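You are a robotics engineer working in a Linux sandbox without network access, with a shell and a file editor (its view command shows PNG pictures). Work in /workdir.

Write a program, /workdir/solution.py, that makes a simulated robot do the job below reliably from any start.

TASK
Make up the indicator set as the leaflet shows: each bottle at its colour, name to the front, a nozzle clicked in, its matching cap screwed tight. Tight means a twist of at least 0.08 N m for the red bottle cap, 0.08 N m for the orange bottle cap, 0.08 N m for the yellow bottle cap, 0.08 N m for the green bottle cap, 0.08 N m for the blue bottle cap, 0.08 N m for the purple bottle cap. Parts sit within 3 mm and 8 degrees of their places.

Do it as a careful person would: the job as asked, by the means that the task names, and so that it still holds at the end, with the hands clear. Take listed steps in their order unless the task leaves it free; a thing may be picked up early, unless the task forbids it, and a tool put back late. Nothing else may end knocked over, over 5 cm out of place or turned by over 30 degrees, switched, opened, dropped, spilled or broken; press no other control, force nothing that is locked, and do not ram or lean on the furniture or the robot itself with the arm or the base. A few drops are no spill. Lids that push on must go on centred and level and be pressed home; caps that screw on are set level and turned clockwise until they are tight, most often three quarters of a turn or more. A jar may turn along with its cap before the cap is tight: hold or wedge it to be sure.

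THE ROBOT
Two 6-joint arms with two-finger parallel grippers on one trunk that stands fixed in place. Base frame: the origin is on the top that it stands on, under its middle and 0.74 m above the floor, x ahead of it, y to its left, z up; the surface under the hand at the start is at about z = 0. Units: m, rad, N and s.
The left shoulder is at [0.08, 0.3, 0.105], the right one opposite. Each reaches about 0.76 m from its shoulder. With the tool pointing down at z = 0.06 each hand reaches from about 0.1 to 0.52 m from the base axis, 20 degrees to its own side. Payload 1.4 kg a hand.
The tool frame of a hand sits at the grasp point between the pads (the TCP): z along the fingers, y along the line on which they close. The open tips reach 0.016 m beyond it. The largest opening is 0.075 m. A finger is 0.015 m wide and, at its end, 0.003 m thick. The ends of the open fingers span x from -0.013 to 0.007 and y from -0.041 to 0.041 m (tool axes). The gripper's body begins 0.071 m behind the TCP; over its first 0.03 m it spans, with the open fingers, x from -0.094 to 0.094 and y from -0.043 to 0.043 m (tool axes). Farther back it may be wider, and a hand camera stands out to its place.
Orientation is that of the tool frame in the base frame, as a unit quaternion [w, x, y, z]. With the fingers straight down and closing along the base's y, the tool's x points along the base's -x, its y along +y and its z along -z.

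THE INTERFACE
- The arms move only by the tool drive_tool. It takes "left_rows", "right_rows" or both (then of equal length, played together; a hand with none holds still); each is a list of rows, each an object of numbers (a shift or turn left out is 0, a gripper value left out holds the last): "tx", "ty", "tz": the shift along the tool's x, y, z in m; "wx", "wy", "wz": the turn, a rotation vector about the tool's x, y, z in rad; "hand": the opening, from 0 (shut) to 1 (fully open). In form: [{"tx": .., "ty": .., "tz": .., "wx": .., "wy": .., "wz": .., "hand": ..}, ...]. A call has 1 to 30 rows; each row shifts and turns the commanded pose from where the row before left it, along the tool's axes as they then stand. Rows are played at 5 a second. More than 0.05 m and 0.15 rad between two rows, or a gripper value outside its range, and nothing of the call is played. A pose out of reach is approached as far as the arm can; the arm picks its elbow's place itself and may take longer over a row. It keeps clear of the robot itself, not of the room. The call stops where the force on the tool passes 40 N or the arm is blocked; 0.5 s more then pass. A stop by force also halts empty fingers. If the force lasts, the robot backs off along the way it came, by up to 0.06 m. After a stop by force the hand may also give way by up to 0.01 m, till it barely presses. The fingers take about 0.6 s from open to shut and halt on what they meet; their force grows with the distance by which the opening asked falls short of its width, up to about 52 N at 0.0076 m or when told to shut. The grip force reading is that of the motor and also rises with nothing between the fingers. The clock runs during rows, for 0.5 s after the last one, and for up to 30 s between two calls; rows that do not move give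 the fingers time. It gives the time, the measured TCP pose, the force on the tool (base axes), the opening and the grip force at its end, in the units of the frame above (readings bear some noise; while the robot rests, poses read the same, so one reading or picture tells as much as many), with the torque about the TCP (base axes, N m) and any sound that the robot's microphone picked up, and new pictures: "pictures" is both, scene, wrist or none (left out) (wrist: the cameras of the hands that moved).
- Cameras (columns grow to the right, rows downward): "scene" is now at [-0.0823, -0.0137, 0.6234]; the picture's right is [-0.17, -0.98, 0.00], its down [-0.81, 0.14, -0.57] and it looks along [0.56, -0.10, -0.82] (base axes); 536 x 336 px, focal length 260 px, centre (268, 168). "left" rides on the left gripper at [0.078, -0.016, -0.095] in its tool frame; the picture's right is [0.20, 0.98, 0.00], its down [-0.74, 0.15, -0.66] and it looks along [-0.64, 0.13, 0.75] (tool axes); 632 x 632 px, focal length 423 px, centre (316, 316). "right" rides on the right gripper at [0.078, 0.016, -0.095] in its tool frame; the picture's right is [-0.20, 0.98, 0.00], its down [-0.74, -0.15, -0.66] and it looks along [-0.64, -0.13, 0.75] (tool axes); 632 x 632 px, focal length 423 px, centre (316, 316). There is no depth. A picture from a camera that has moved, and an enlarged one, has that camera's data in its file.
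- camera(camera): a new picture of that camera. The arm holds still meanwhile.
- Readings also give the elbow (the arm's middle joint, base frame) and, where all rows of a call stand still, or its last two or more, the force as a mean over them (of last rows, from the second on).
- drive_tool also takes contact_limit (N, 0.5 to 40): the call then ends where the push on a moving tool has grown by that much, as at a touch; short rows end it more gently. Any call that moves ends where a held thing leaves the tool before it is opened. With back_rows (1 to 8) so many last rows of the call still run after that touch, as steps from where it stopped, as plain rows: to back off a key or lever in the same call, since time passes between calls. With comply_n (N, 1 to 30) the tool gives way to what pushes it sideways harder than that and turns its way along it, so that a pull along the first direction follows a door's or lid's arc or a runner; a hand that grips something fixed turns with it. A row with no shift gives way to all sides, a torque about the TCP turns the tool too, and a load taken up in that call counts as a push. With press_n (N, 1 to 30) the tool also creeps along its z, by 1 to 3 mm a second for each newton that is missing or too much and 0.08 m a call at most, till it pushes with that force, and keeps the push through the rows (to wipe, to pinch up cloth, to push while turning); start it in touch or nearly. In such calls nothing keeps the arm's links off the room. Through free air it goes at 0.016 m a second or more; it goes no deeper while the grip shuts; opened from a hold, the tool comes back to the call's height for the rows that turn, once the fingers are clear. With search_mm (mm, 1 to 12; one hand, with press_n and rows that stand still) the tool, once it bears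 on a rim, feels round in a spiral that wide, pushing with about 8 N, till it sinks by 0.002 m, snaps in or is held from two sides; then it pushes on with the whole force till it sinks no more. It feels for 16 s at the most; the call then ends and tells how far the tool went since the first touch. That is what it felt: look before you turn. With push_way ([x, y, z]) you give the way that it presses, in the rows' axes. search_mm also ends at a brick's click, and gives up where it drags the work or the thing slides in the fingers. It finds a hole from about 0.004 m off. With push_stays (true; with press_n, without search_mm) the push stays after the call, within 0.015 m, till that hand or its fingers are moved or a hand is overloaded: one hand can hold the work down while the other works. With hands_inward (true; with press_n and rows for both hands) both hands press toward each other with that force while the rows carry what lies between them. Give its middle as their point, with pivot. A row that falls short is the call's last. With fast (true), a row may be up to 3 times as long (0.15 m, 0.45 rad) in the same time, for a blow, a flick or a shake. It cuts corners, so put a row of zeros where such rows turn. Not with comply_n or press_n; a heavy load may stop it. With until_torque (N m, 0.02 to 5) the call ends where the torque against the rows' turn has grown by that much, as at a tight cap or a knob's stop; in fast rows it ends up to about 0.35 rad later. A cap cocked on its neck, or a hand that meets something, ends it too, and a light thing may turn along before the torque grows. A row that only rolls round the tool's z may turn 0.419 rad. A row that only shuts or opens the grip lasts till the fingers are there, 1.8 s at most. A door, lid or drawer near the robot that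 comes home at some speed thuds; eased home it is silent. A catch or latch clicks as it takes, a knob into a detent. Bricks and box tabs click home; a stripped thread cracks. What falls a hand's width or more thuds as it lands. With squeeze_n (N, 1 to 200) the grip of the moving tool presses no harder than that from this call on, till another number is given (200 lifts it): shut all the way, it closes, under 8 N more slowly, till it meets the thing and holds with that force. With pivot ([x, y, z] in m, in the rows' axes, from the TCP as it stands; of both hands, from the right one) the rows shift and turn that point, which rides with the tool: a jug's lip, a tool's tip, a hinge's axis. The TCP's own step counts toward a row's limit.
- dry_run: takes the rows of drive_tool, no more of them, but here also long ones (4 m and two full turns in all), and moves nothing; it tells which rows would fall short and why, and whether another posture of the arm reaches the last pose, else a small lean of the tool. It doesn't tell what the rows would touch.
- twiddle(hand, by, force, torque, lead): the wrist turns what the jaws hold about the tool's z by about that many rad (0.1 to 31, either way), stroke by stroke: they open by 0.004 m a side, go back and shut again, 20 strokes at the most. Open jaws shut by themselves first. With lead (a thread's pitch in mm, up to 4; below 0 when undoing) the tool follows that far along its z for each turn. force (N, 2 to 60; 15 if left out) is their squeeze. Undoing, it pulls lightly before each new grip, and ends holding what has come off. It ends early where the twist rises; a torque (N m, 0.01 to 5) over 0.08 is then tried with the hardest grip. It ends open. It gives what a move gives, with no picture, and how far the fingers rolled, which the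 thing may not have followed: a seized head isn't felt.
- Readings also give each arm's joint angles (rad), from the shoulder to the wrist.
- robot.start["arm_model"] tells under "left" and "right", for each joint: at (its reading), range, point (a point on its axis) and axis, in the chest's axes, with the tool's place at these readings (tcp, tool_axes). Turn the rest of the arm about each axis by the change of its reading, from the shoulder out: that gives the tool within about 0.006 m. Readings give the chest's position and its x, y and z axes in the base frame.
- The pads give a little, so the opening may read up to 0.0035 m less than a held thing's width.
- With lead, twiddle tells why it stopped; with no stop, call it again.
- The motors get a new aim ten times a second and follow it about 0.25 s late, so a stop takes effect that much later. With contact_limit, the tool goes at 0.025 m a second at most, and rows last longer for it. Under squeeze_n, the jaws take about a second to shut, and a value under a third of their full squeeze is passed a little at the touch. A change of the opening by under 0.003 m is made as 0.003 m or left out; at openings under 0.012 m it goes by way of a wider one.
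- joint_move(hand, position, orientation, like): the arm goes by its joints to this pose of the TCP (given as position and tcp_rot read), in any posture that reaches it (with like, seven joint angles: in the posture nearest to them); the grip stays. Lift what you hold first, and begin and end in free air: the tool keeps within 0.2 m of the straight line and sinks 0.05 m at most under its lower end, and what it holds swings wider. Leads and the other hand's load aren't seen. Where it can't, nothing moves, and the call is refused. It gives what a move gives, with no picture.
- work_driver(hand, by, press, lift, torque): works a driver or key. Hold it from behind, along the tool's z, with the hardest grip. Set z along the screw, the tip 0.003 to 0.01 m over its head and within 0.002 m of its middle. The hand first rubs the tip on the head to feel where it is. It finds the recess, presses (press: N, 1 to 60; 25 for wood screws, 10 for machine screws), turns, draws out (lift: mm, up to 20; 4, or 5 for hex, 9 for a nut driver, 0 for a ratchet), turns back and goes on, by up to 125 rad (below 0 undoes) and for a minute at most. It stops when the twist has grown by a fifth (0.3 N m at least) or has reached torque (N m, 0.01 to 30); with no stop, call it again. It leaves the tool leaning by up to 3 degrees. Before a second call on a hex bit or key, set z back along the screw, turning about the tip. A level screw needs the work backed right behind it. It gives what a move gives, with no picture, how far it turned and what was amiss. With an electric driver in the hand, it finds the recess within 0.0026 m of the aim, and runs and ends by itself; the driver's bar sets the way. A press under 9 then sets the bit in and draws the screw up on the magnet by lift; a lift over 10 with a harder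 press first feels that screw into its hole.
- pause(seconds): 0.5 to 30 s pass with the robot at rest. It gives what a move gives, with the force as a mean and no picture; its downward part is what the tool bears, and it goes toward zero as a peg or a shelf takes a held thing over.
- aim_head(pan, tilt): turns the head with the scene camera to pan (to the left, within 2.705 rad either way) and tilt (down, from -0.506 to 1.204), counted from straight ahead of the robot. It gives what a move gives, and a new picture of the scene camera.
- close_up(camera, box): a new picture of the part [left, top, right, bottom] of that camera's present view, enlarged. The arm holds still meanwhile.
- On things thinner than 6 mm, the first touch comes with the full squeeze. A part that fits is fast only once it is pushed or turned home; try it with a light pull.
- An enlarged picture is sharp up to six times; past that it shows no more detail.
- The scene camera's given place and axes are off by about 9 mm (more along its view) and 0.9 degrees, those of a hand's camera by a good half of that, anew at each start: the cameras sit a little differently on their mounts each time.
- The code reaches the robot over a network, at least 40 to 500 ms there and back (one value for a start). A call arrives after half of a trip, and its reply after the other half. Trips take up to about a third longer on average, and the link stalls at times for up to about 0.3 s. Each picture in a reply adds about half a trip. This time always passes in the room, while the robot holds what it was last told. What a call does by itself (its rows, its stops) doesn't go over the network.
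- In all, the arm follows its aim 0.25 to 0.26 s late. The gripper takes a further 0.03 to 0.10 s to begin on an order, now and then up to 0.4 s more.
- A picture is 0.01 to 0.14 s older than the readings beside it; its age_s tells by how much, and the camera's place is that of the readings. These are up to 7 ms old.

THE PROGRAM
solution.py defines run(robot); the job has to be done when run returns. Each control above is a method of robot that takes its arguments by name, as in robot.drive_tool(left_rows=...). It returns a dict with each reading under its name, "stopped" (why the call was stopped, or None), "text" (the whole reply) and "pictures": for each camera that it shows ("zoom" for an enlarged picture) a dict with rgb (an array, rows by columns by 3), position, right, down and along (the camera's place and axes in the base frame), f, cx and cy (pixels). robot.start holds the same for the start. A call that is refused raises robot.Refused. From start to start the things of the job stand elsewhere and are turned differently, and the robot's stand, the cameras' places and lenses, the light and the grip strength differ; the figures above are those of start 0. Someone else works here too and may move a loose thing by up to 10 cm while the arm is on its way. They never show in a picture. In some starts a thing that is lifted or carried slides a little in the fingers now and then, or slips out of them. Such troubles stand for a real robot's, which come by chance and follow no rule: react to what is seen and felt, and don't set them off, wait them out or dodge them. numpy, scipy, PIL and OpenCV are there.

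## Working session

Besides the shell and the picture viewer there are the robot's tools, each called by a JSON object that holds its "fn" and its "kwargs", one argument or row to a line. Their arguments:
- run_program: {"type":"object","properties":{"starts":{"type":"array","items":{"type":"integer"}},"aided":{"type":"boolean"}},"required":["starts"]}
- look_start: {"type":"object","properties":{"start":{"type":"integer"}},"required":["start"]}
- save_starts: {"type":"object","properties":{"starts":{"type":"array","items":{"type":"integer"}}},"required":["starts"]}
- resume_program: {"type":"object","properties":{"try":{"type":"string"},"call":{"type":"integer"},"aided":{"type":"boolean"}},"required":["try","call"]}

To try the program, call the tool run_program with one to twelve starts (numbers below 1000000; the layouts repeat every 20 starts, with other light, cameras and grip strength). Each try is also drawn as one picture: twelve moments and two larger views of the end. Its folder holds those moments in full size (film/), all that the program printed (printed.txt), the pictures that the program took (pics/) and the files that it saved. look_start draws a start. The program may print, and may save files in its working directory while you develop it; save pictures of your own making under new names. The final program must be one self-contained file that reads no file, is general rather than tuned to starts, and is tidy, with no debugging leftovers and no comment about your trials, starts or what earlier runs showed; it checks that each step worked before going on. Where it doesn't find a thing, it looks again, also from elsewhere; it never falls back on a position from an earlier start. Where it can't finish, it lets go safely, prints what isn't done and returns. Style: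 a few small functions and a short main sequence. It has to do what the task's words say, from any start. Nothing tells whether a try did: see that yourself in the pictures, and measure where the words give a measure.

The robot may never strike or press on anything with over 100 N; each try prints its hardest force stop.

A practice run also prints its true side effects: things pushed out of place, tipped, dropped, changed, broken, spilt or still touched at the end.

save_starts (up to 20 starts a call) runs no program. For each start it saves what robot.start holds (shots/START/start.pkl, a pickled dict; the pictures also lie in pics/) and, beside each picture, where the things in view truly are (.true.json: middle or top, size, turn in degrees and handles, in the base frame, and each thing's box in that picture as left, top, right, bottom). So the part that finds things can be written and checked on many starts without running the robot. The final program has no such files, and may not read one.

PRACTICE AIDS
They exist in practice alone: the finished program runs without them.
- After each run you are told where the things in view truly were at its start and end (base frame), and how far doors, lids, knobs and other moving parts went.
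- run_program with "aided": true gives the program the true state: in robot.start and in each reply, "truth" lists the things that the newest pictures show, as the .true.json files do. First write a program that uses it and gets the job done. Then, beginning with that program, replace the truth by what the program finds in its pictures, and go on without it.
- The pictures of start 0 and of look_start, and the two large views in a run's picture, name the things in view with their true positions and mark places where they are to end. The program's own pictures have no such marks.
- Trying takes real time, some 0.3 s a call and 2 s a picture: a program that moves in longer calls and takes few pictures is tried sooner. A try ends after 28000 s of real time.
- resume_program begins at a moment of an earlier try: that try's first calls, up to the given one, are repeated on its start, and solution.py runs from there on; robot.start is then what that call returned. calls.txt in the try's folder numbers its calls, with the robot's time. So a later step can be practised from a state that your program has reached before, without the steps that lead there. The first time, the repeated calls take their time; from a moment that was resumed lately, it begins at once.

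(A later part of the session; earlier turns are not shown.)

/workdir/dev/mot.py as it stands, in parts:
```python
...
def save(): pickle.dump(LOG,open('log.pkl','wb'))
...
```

View /tmp/a.png

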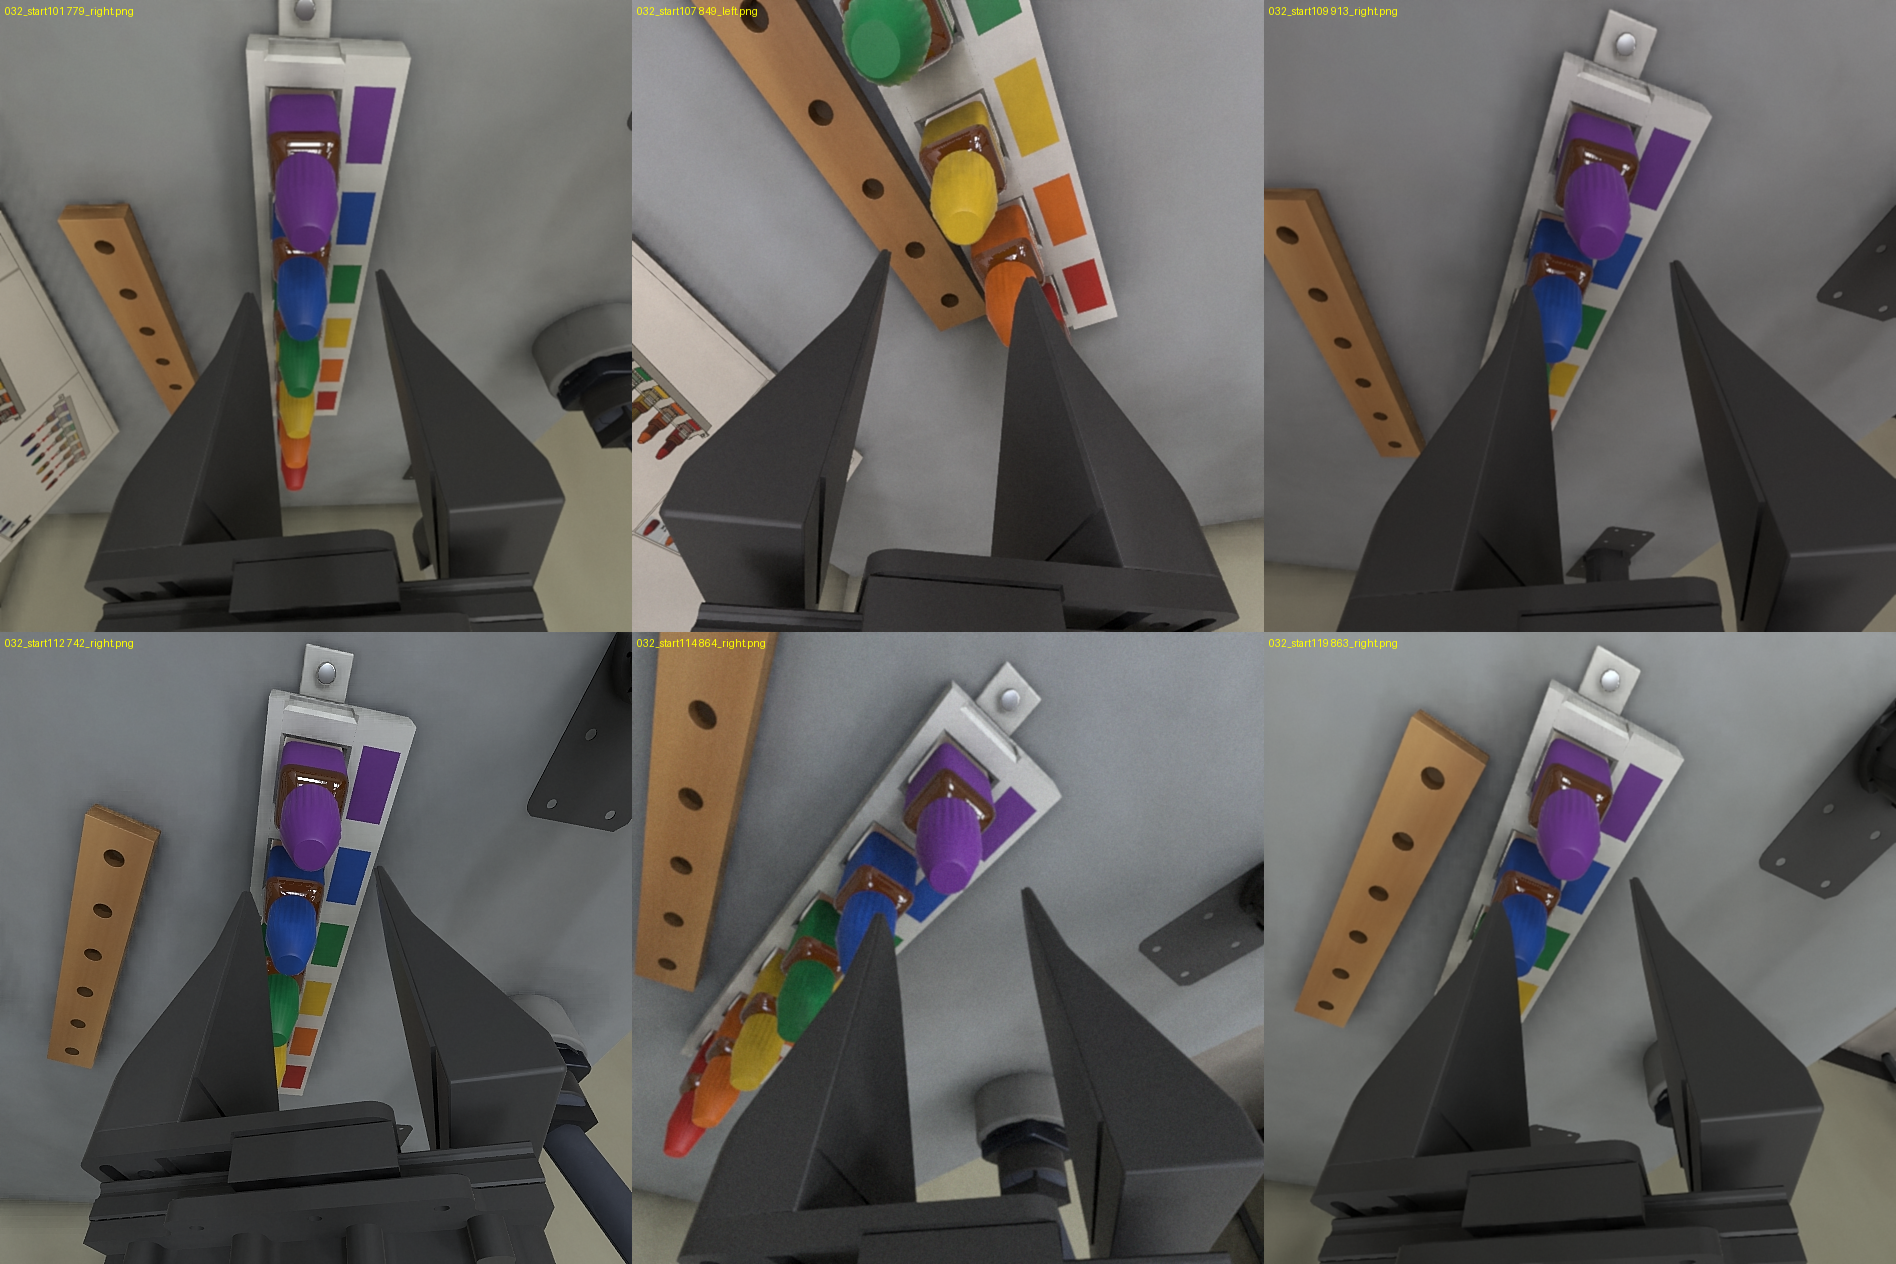

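{"fn": "run_program", "kwargs": {
  "starts": [113,115,117,118,102,105]
}}

```text
start 113: the program ran to its end; ended at 1766 s after 784 calls; force stops 0; side effects: none; picture: runs/033_start113/film.png
truly, at the start (base frame, m): red dropper bottle middle [0.271, 0.19, 0.038], turned -97.0 degrees; orange dropper bottle middle [0.208, 0.175, 0.038], turned 11.0 degrees; yellow dropper bottle middle [0.5, 0.331, 0.038], turned -123.0 degrees; green dropper bottle middle [0.349, 0.367, 0.038], turned 155.0 degrees; blue dropper bottle middle [0.46, 0.198, 0.038], turned -108.0 degrees; purple dropper bottle middle [0.391, 0.209, 0.038], turned -62.0 degrees; dropper nozzle middle [0.412, 0.137, 0.008], turned 51.0 degrees; red bottle cap middle [0.238, -0.333, 0.02], turned -65.0 degrees; dropper nozzle middle [0.353, -0.036, 0.024], turned -94.0 degrees; orange bottle cap middle [0.478, -0.366, 0.02], turned -95.0 degrees; dropper nozzle middle [0.35, -0.081, 0.024], turned -94.0 degrees; yellow bottle cap middle [0.439, -0.216, 0.013], turned -92.0 degrees; dropper nozzle middle [0.347, -0.126, 0.024], turned -94.0 degrees; green bottle cap middle [0.41, -0.366, 0.013], turned -31.0 degrees; dropper nozzle middle [0.344, -0.171, 0.024], turned -94.0 degrees; blue bottle cap middle [0.362, -0.429, 0.02], turned -85.0 degrees
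truly, at the end (base frame, m): red dropper bottle middle [0.28, 0.083, 0.043], turned -89.0 degrees; orange dropper bottle middle [0.28, 0.025, 0.043], turned -90.0 degrees; yellow dropper bottle middle [0.28, -0.033, 0.043], turned -91.0 degrees; green dropper bottle middle [0.28, -0.091, 0.043], turned -90.0 degrees; blue dropper bottle middle [0.28, -0.149, 0.043], turned -89.0 degrees; purple dropper bottle middle [0.28, -0.207, 0.043], turned -88.0 degrees; dropper nozzle middle [0.28, 0.083, 0.088], turned 78.0 degrees; red bottle cap middle [0.28, 0.083, 0.089], turned 23.0 degrees; dropper nozzle middle [0.28, 0.024, 0.089], turned -76.0 degrees; orange bottle cap middle [0.28, 0.025, 0.089], turned -21.0 degrees; dropper nozzle middle [0.281, -0.034, 0.089], turned -155.0 degrees; yellow bottle cap middle [0.28, -0.033, 0.089], turned -166.0 degrees; dropper nozzle middle [0.28, -0.207, 0.089], turned -88.0 degrees; green bottle cap middle [0.28, -0.091, 0.089], turned -153.0 degrees; dropper nozzle middle [0.28, -0.149, 0.089], turned -74.0 degrees; blue bottle cap middle [0.28, -0.149, 0.089], turned -40.0 degrees
Trouble at yellow: the yellow cap cannot be taken to its place as it is held.
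The indicator set is made up.

start 115: the program ran to its end; ended at 1513 s after 753 calls; force stops 0; side effects: none; picture: runs/033_start115/film.png
truly, at the start (base frame, m): red dropper bottle middle [0.454, 0.335, 0.038], turned -81.0 degrees; orange dropper bottle middle [0.324, 0.248, 0.038], turned -71.0 degrees; yellow dropper bottle middle [0.387, 0.335, 0.038], turned -60.0 degrees; green dropper bottle middle [0.217, 0.327, 0.038], turned -89.0 degrees; blue dropper bottle middle [0.391, 0.263, 0.038], turned -124.0 degrees; purple dropper bottle middle [0.265, 0.231, 0.038], turned -107.0 degrees; dropper nozzle middle [0.391, 0.17, 0.008], turned -111.0 degrees; dropper nozzle middle [0.369, 0.063, 0.024], turned -90.0 degrees; orange bottle cap middle [0.499, -0.269, 0.02], turned -85.0 degrees; dropper nozzle middle [0.369, 0.018, 0.024], turned -90.0 degrees; yellow bottle cap middle [0.251, -0.292, 0.02], turned -75.0 degrees; green bottle cap middle [0.443, -0.406, 0.013], turned 47.0 degrees; dropper nozzle middle [0.369, -0.072, 0.024], turned -90.0 degrees; blue bottle cap middle [0.31, -0.296, 0.02], turned -72.0 degrees; purple bottle cap middle [0.395, -0.314, 0.02], turned -91.0 degrees; leaflet middle [0.561, 0.042, 0.133], turned -98.0 degrees
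truly, at the end (base frame, m): red dropper bottle middle [0.28, 0.133, 0.043], turned -88.0 degrees; orange dropper bottle middle [0.28, 0.075, 0.043], turned -89.0 degrees; yellow dropper bottle middle [0.28, 0.017, 0.043], turned -88.0 degrees; green dropper bottle middle [0.28, -0.041, 0.043], turned -89.0 degrees; blue dropper bottle middle [0.28, -0.099, 0.043], turned -90.0 degrees; purple dropper bottle middle [0.28, -0.157, 0.043], turned -88.0 degrees; dropper nozzle middle [0.28, 0.018, 0.089], turned -125.0 degrees; red bottle cap middle [0.28, 0.133, 0.089], turned -73.0 degrees; dropper nozzle middle [0.28, 0.075, 0.089], turned -85.0 degrees; orange bottle cap middle [0.28, 0.075, 0.089], turned -23.0 degrees; dropper nozzle middle [0.28, 0.133, 0.089], turned -149.0 degrees; yellow bottle cap middle [0.28, 0.017, 0.089], turned 4.0 degrees; dropper nozzle middle [0.28, -0.157, 0.089], turned -24.0 degrees; green bottle cap middle [0.28, -0.041, 0.089], turned 148.0 degrees; dropper nozzle middle [0.28, -0.041, 0.089], turned -133.0 degrees; blue bottle cap middle [0.28, -0.099, 0.089], turned -27.0 degrees
Trouble at green: the green cap cannot be got down to the table.
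The indicator set is made up.

start 117: the program ran to its end; ended at 1620 s after 828 calls; force stops 0; side effects: none; picture: runs/033_start117/film.png
truly, at the start (base frame, m): red dropper bottle middle [0.349, 0.218, 0.038], turned -79.0 degrees; orange dropper bottle middle [0.258, 0.149, 0.038], turned -115.0 degrees; yellow dropper bottle middle [0.425, 0.298, 0.038], turned -78.0 degrees; green dropper bottle middle [0.171, 0.187, 0.038], turned -63.0 degrees; blue dropper bottle middle [0.363, 0.126, 0.038], turned 163.0 degrees; purple dropper bottle middle [0.276, 0.231, 0.038], turned -116.0 degrees; red bottle cap middle [0.412, -0.399, 0.013], turned -157.0 degrees; orange bottle cap middle [0.404, -0.456, 0.02], turned -75.0 degrees; yellow bottle cap middle [0.218, -0.348, 0.013], turned -7.0 degrees; dropper nozzle middle [0.351, -0.215, 0.024], turned -74.0 degrees; blue bottle cap middle [0.203, -0.475, 0.013], turned -149.0 degrees; dropper nozzle middle [0.363, -0.259, 0.024], turned -74.0 degrees; purple bottle cap middle [0.29, -0.367, 0.02], turned -112.0 degrees; nozzle block middle [0.332, -0.15, 0.008], turned -74.0 degrees; leaflet middle [0.52, -0.109, 0.133], turned -92.0 degrees
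truly, at the end (base frame, m): red dropper bottle middle [0.23, 0.033, 0.043], turned -89.0 degrees; orange dropper bottle middle [0.23, -0.025, 0.043], turned -89.0 degrees; yellow dropper bottle middle [0.23, -0.083, 0.043], turned -88.0 degrees; green dropper bottle middle [0.23, -0.141, 0.043], turned -88.0 degrees; blue dropper bottle middle [0.23, -0.199, 0.043], turned -88.0 degrees; purple dropper bottle middle [0.23, -0.257, 0.043], turned -89.0 degrees; dropper nozzle middle [0.23, 0.033, 0.089], turned 135.0 degrees; red bottle cap middle [0.23, 0.033, 0.089], turned -44.0 degrees; dropper nozzle middle [0.23, -0.025, 0.089], turned -58.0 degrees; orange bottle cap middle [0.23, -0.025, 0.089], turned -73.0 degrees; dropper nozzle middle [0.23, -0.257, 0.089], turned 15.0 degrees; yellow bottle cap middle [0.23, -0.083, 0.089], turned -31.0 degrees; dropper nozzle middle [0.23, -0.083, 0.089], turned -72.0 degrees; green bottle cap middle [0.23, -0.141, 0.089], turned -29.0 degrees; dropper nozzle middle [0.23, -0.141, 0.089], turned -43.0 degrees; blue bottle cap middle [0.23, -0.199, 0.089], turned 138.0 degrees
Trouble at purple: the purple bottle does not go into its place.
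Trouble at purple: the purple bottle lies otherwise than it seemed.
Trouble at yellow: the yellow cap has slipped out of the fingers.
The indicator set is made up.

start 118: the program ran to its end; ended at 1895 s after 902 calls; force stops 0; side effects: none; picture: runs/033_start118/film.png
truly, at the start (base frame, m): red dropper bottle middle [0.35, 0.371, 0.038], turned -79.0 degrees; orange dropper bottle middle [0.157, 0.245, 0.038], turned -87.0 degrees; yellow dropper bottle middle [0.426, 0.452, 0.038], turned -59.0 degrees; blue dropper bottle middle [0.372, 0.264, 0.038], turned -110.0 degrees; purple dropper bottle middle [0.287, 0.318, 0.038], turned -60.0 degrees; dropper nozzle middle [0.366, 0.165, 0.024], turned -90.0 degrees; red bottle cap middle [0.285, -0.401, 0.02], turned -122.0 degrees; orange bottle cap middle [0.485, -0.148, 0.02], turned -99.0 degrees; yellow bottle cap middle [0.277, -0.221, 0.013], turned 160.0 degrees; green bottle cap middle [0.424, -0.314, 0.02], turned -96.0 degrees; blue bottle cap middle [0.335, -0.276, 0.02], turned -57.0 degrees; purple bottle cap middle [0.352, -0.2, 0.02], turned -72.0 degrees; leaflet middle [0.541, 0.122, 0.133], turned -87.0 degrees; nozzle block middle [0.367, 0.053, 0.008], turned -90.0 degrees; blue test lead middle [0.2, -0.634, 0.003]
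truly, at the end (base frame, m): red dropper bottle middle [0.23, 0.183, 0.043], turned -91.0 degrees; orange dropper bottle middle [0.23, 0.125, 0.043], turned -91.0 degrees; yellow dropper bottle middle [0.23, 0.067, 0.043], turned -90.0 degrees; green dropper bottle middle [0.23, 0.009, 0.043], turned -88.0 degrees; blue dropper bottle middle [0.23, -0.049, 0.043], turned -90.0 degrees; purple dropper bottle middle [0.23, -0.107, 0.043], turned -89.0 degrees; dropper nozzle middle [0.23, 0.125, 0.089], turned -122.0 degrees; red bottle cap middle [0.23, 0.183, 0.089], turned -31.0 degrees; orange bottle cap middle [0.23, 0.125, 0.089], turned 41.0 degrees; yellow bottle cap middle [0.23, 0.067, 0.089], turned 46.0 degrees; green bottle cap middle [0.23, 0.009, 0.089], turned -53.0 degrees; blue bottle cap middle [0.23, -0.049, 0.089], turned 4.0 degrees; purple bottle cap middle [0.23, -0.107, 0.089], turned -62.0 degrees; leaflet middle [0.541, 0.122, 0.133], turned -87.0 degrees; nozzle block middle [0.365, 0.052, 0.008], turned -90.0 degrees; blue test lead middle [0.2, -0.634, 0.003]
Trouble at orange: the orange bottle is not to be found.
Trouble at orange: the orange bottle is not to be found.
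Trouble at orange: the orange bottle is not to be found.
Trouble at orange: the orange bottle is not to be found.
Trouble at orange: the orange bottle is not to be found.
Trouble at blue: the nozzle is not where it was.
Trouble at blue: the nozzle is not where it was.
Trouble at orange: the fingers cannot get to the orange bottle.
The indicator set is made up.

start 102: the program ran to its end; ended at 1623 s after 780 calls; force stops 0; side effects: none; picture: runs/033_start102/film.png
truly, at the start (base frame, m): red dropper bottle middle [0.528, 0.238, 0.038], turned -87.0 degrees; orange dropper bottle middle [0.265, 0.215, 0.038], turned -134.0 degrees; yellow dropper bottle middle [0.485, 0.334, 0.038], turned 31.0 degrees; green dropper bottle middle [0.311, 0.337, 0.038], turned -68.0 degrees; blue dropper bottle middle [0.409, 0.199, 0.038], turned -96.0 degrees; purple dropper bottle middle [0.199, 0.215, 0.038], turned 167.0 degrees; dropper nozzle middle [0.377, 0.083, 0.024], turned -98.0 degrees; orange bottle cap middle [0.423, -0.381, 0.02], turned -61.0 degrees; dropper nozzle middle [0.364, -0.006, 0.024], turned -98.0 degrees; yellow bottle cap middle [0.21, -0.297, 0.02], turned -102.0 degrees; dropper nozzle middle [0.358, -0.051, 0.024], turned -98.0 degrees; dropper nozzle middle [0.352, -0.096, 0.024], turned -98.0 degrees; blue bottle cap middle [0.197, -0.35, 0.02], turned -74.0 degrees; dropper nozzle middle [0.329, -0.169, 0.008], turned -33.0 degrees; purple bottle cap middle [0.383, -0.272, 0.02], turned -56.0 degrees; leaflet middle [0.551, -0.07, 0.133], turned -93.0 degrees
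truly, at the end (base frame, m): red dropper bottle middle [0.28, 0.083, 0.043], turned -89.0 degrees; orange dropper bottle middle [0.28, 0.025, 0.043], turned -88.0 degrees; yellow dropper bottle middle [0.28, -0.033, 0.043], turned -89.0 degrees; green dropper bottle middle [0.28, -0.091, 0.043], turned -89.0 degrees; blue dropper bottle middle [0.28, -0.149, 0.043], turned -89.0 degrees; purple dropper bottle middle [0.28, -0.207, 0.043], turned -88.0 degrees; dropper nozzle middle [0.28, 0.025, 0.089], turned -58.0 degrees; red bottle cap middle [0.28, 0.083, 0.089], turned -14.0 degrees; dropper nozzle middle [0.28, 0.083, 0.089], turned -166.0 degrees; orange bottle cap middle [0.28, 0.025, 0.089], turned 17.0 degrees; dropper nozzle middle [0.28, -0.149, 0.089], turned -133.0 degrees; yellow bottle cap middle [0.28, -0.033, 0.089], turned -118.0 degrees; dropper nozzle middle [0.28, -0.091, 0.089], turned -114.0 degrees; green bottle cap middle [0.28, -0.091, 0.089], turned -39.0 degrees; dropper nozzle middle [0.28, -0.207, 0.089], turned -40.0 degrees; blue bottle cap middle [0.28, -0.149, 0.089], turned -13.0 degrees
The indicator set is made up.

start 105: the program ran to its end; ended at 1629 s after 811 calls; force stops 0; side effects: none; picture: runs/033_start105/film.png
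truly, at the start (base frame, m): red dropper bottle middle [0.453, 0.331, 0.038], turned -72.0 degrees; orange dropper bottle middle [0.194, 0.173, 0.038], turned -63.0 degrees; yellow dropper bottle middle [0.303, 0.449, 0.038], turned -76.0 degrees; green dropper bottle middle [0.216, 0.347, 0.038], turned -49.0 degrees; blue dropper bottle middle [0.376, 0.157, 0.038], turned -85.0 degrees; purple dropper bottle middle [0.418, 0.236, 0.038], turned -66.0 degrees; red bottle cap middle [0.27, -0.391, 0.02], turned -61.0 degrees; orange bottle cap middle [0.496, -0.278, 0.013], turned -120.0 degrees; yellow bottle cap middle [0.205, -0.29, 0.02], turned -110.0 degrees; green bottle cap middle [0.4, -0.37, 0.02], turned -82.0 degrees; blue bottle cap middle [0.252, -0.332, 0.02], turned -69.0 degrees; dropper nozzle middle [0.41, -0.168, 0.007], turned -123.0 degrees; purple bottle cap middle [0.353, -0.251, 0.013], turned 97.0 degrees; nozzle block middle [0.417, -0.017, 0.008], turned -89.0 degrees; leaflet middle [0.584, 0.053, 0.133], turned -99.0 degrees; blue test lead middle [0.25, -0.684, 0.003]
truly, at the end (base frame, m): red dropper bottle middle [0.28, 0.133, 0.043], turned -88.0 degrees; orange dropper bottle middle [0.28, 0.075, 0.043], turned -90.0 degrees; yellow dropper bottle middle [0.28, 0.017, 0.043], turned -90.0 degrees; green dropper bottle middle [0.28, -0.041, 0.043], turned -88.0 degrees; blue dropper bottle middle [0.28, -0.099, 0.043], turned -91.0 degrees; purple dropper bottle middle [0.28, -0.157, 0.043], turned -89.0 degrees; dropper nozzle middle [0.28, 0.133, 0.089], turned -87.0 degrees; red bottle cap middle [0.28, 0.133, 0.089], turned 108.0 degrees; dropper nozzle middle [0.28, 0.075, 0.089], turned -104.0 degrees; orange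 bottle cap middle [0.28, 0.075, 0.089], turned -14.0 degrees; dropper nozzle middle [0.28, -0.041, 0.09], turned -72.0 degrees; yellow bottle cap middle [0.28, 0.017, 0.089], turned -110.0 degrees; dropper nozzle middle [0.28, -0.157, 0.089], turned -14.0 degrees; green bottle cap middle [0.28, -0.041, 0.089], turned -6.0 degrees; dropper nozzle middle [0.28, -0.099, 0.089], turned -16.0 degrees; blue bottle cap middle [0.28, -0.099, 0.089], turned -55.0 degrees
Trouble at green: the nozzle has not clicked in.
Trouble at green: the green cap lies otherwise than it seemed.
The indicator set is made up.
```

```bash
cd /workdir && python3 - <<'E'
import glob
from PIL import Image, ImageDraw
fs=sorted(glob.glob('runs/032_start107/pics/*.png'),key=lambda f:int(f.split('/')[-1].split('_')[0]))[-24:]
W=Image.new('RGB',(316*6,316*4))
for k,f in enumerate(fs):
    im=Image.open(f).convert('RGB').resize((316,316)); ImageDraw.Draw(im).text((5,5),f.split('/')[-1],fill='yellow')
    W.paste(im,(316*(k%6),316*(k//6)))
W.save('/tmp/b.png')
E
```

```text
(no output)
```

View /tmp/b.png

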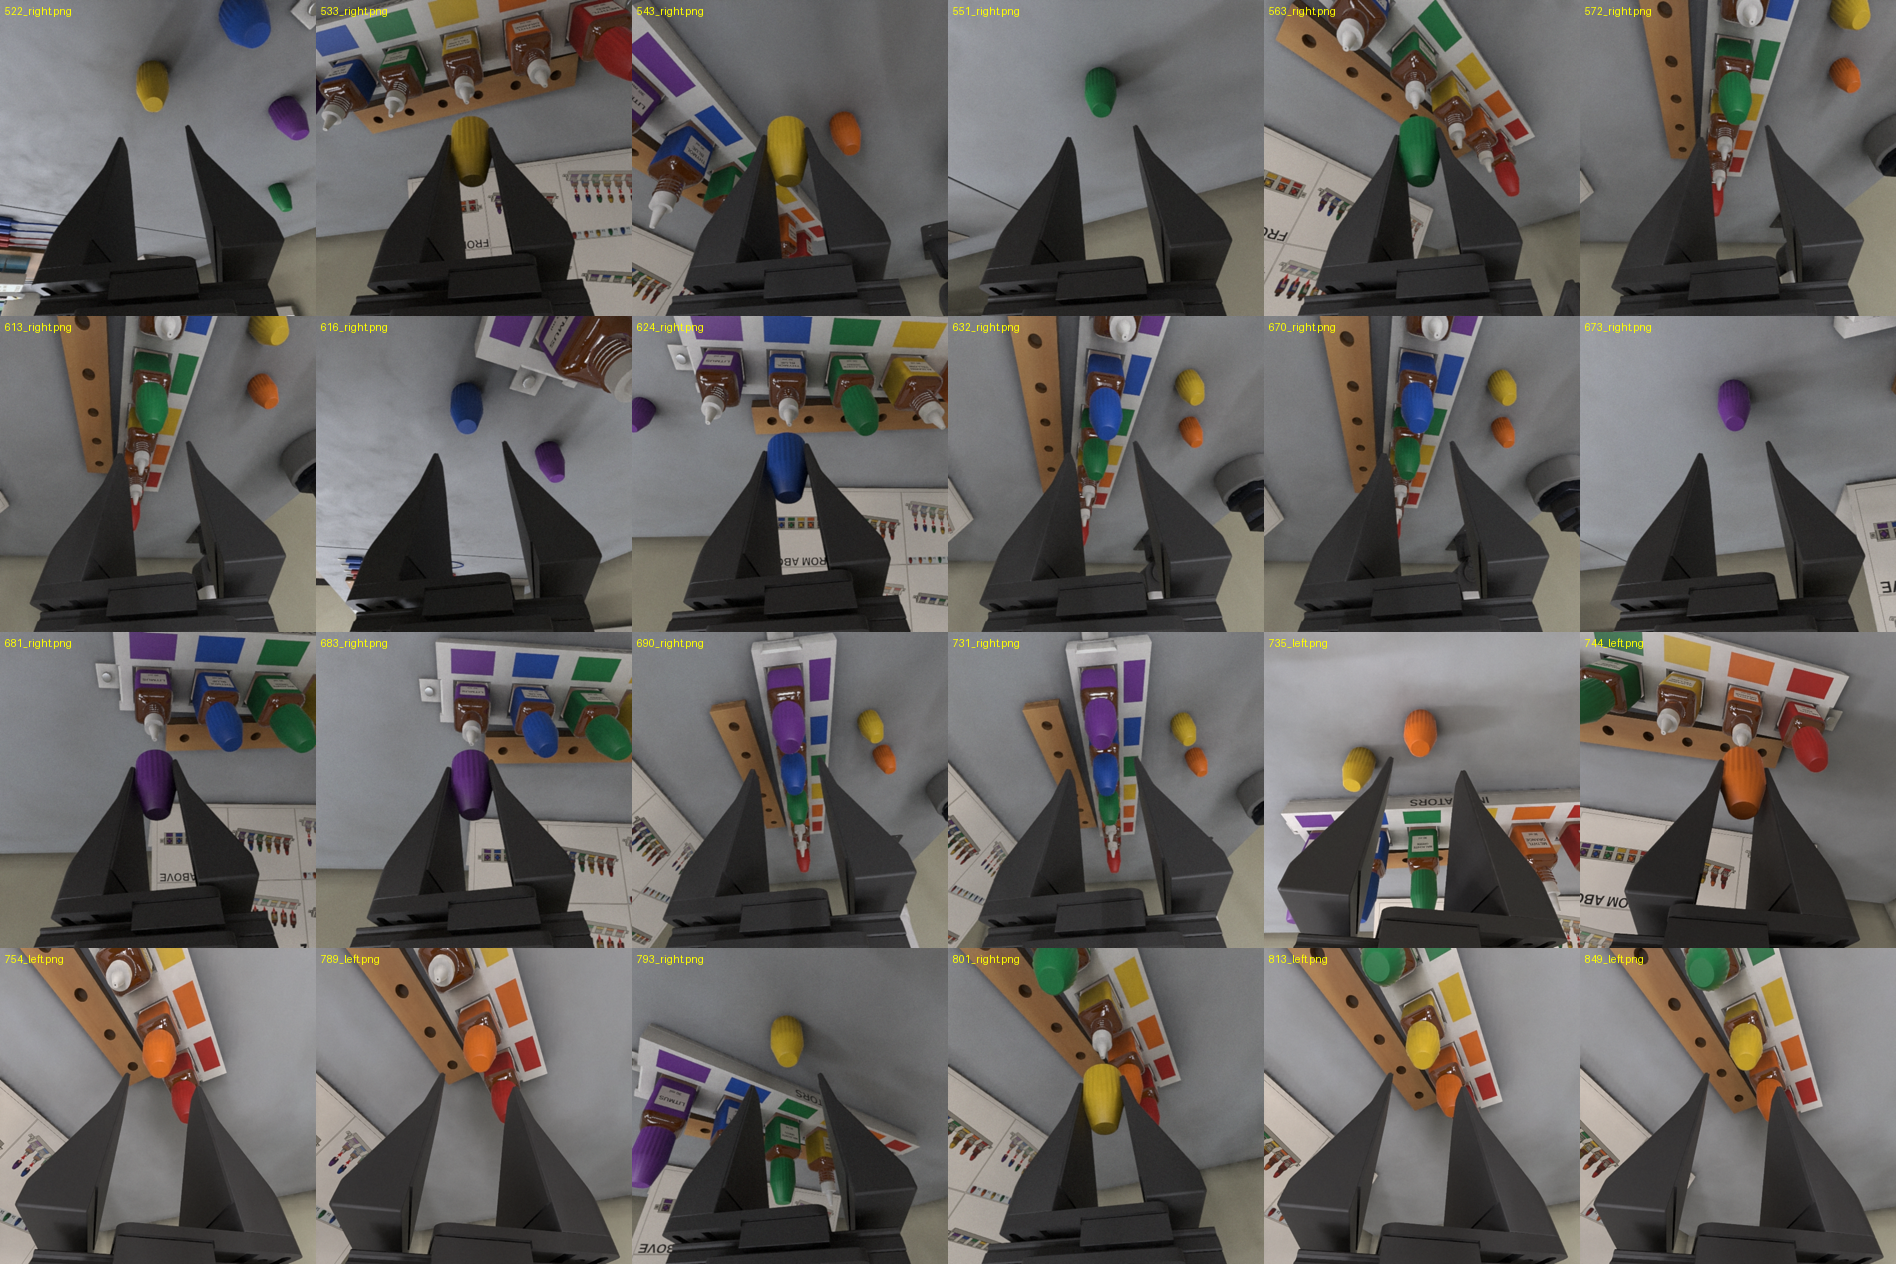

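```bash
cd /workdir && cat > dev/sheet.py <<'E'
import sys,glob
from PIL import Image, ImageDraw
run,a,b=sys.argv[1],int(sys.argv[2]),int(sys.argv[3])
S=int(sys.argv[4]) if len(sys.argv)>4 else 316
num=lambda f:int(f.split('/')[-1].split('_')[0])
fs=[f for f in sorted(glob.glob(f'runs/{run}/pics/*.png'),key=num) if a<=num(f)<=b]
n=1896//S
W=Image.new('RGB',(S*n,S*((len(fs)+n-1)//n)))
for k,f in enumerate(fs):
    im=Image.open(f).convert('RGB'); im.thumbnail((S,S)); ImageDraw.Draw(im).text((5,5),f.split('/')[-1],fill='yellow')
    W.paste(im,(S*(k%n),S*(k//n)))
W.save('/tmp/a.png'); print(len(fs))
E
ls runs/033_start105/pics/*.png | xargs -n1 basename | tr '\n' ' '; cat runs/033_start105/printed.txt; head -5 runs/033_start105/calls.txt; cat runs/033_start105/pics/$(ls runs/033_start105/pics | grep json | tail -1); python3 dev/sheet.py 033_start105 300 560
```

```text
000_left.png 000_right.png 000_scene.png 003_left.png 007_right.png 008_zoom.png 009_zoom.png 011_zoom.png 012_zoom.png 013_zoom.png 015_zoom.png 018_right.png 020_right.png 023_right.png 026_right.png 028_right.png 031_right.png 033_right.png 037_left.png 040_left.png 042_left.png 045_left.png 047_left.png 050_left.png 052_left.png 055_zoom.png 056_zoom.png 058_zoom.png 059_zoom.png 060_zoom.png 061_zoom.png 064_left.png 067_left.png 070_left.png 073_left.png 077_right.png 081_left.png 084_left.png 086_left.png 095_left.png 102_left.png 104_left.png 115_left.png 122_left.png 124_left.png 133_left.png 142_left.png 145_left.png 154_left.png 166_left.png 168_left.png 179_left.png 193_left.png 195_left.png 203_left.png 211_right.png 221_right.png 231_right.png 233_zoom.png 235_left.png 246_left.png 255_left.png 261_left.png 273_left.png 283_right.png 294_right.png 298_right.png 311_right.png 318_right.png 327_right.png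 336_right.png 343_right.png 354_right.png 364_right.png 377_right.png 386_right.png 388_right.png 392_right.png 398_right.png 412_right.png 422_right.png 434_zoom.png 437_right.png 444_right.png 447_right.png 457_right.png 467_left.png 475_left.png 488_left.png 521_left.png 525_right.png 538_right.png 547_right.png 557_right.png 567_left.png 576_left.png 585_left.png 593_left.png 629_left.png 632_right.png 640_right.png 652_left.png 690_left.png 693_right.png 696_right.png 709_right.png 721_right.png 749_right.png 752_right.png 763_right.png 772_right.png 782_right.png 790_right.png 822_right.png 825_right.png 835_right.png 843_right.png 875_right.png Trouble at green: the nozzle has not clicked in.
Trouble at green: the green cap lies otherwise than it seemed.
The indicator set is made up.
1 2.0 s drive_tool
2 3.2 s drive_tool
3 4.0 s drive_tool
4 5.5 s drive_tool
5 6.7 s drive_tool
{"position": [0.3472, -0.0731, 0.2455], "right": [-0.4876, -0.8723, -0.0354], "down": [-0.6527, 0.3374, 0.6784], "along": [-0.5798, 0.354, -0.7339], "f": 422.9, "cx": 316.0, "cy": 316.0, "age_s": 0.04}27
```

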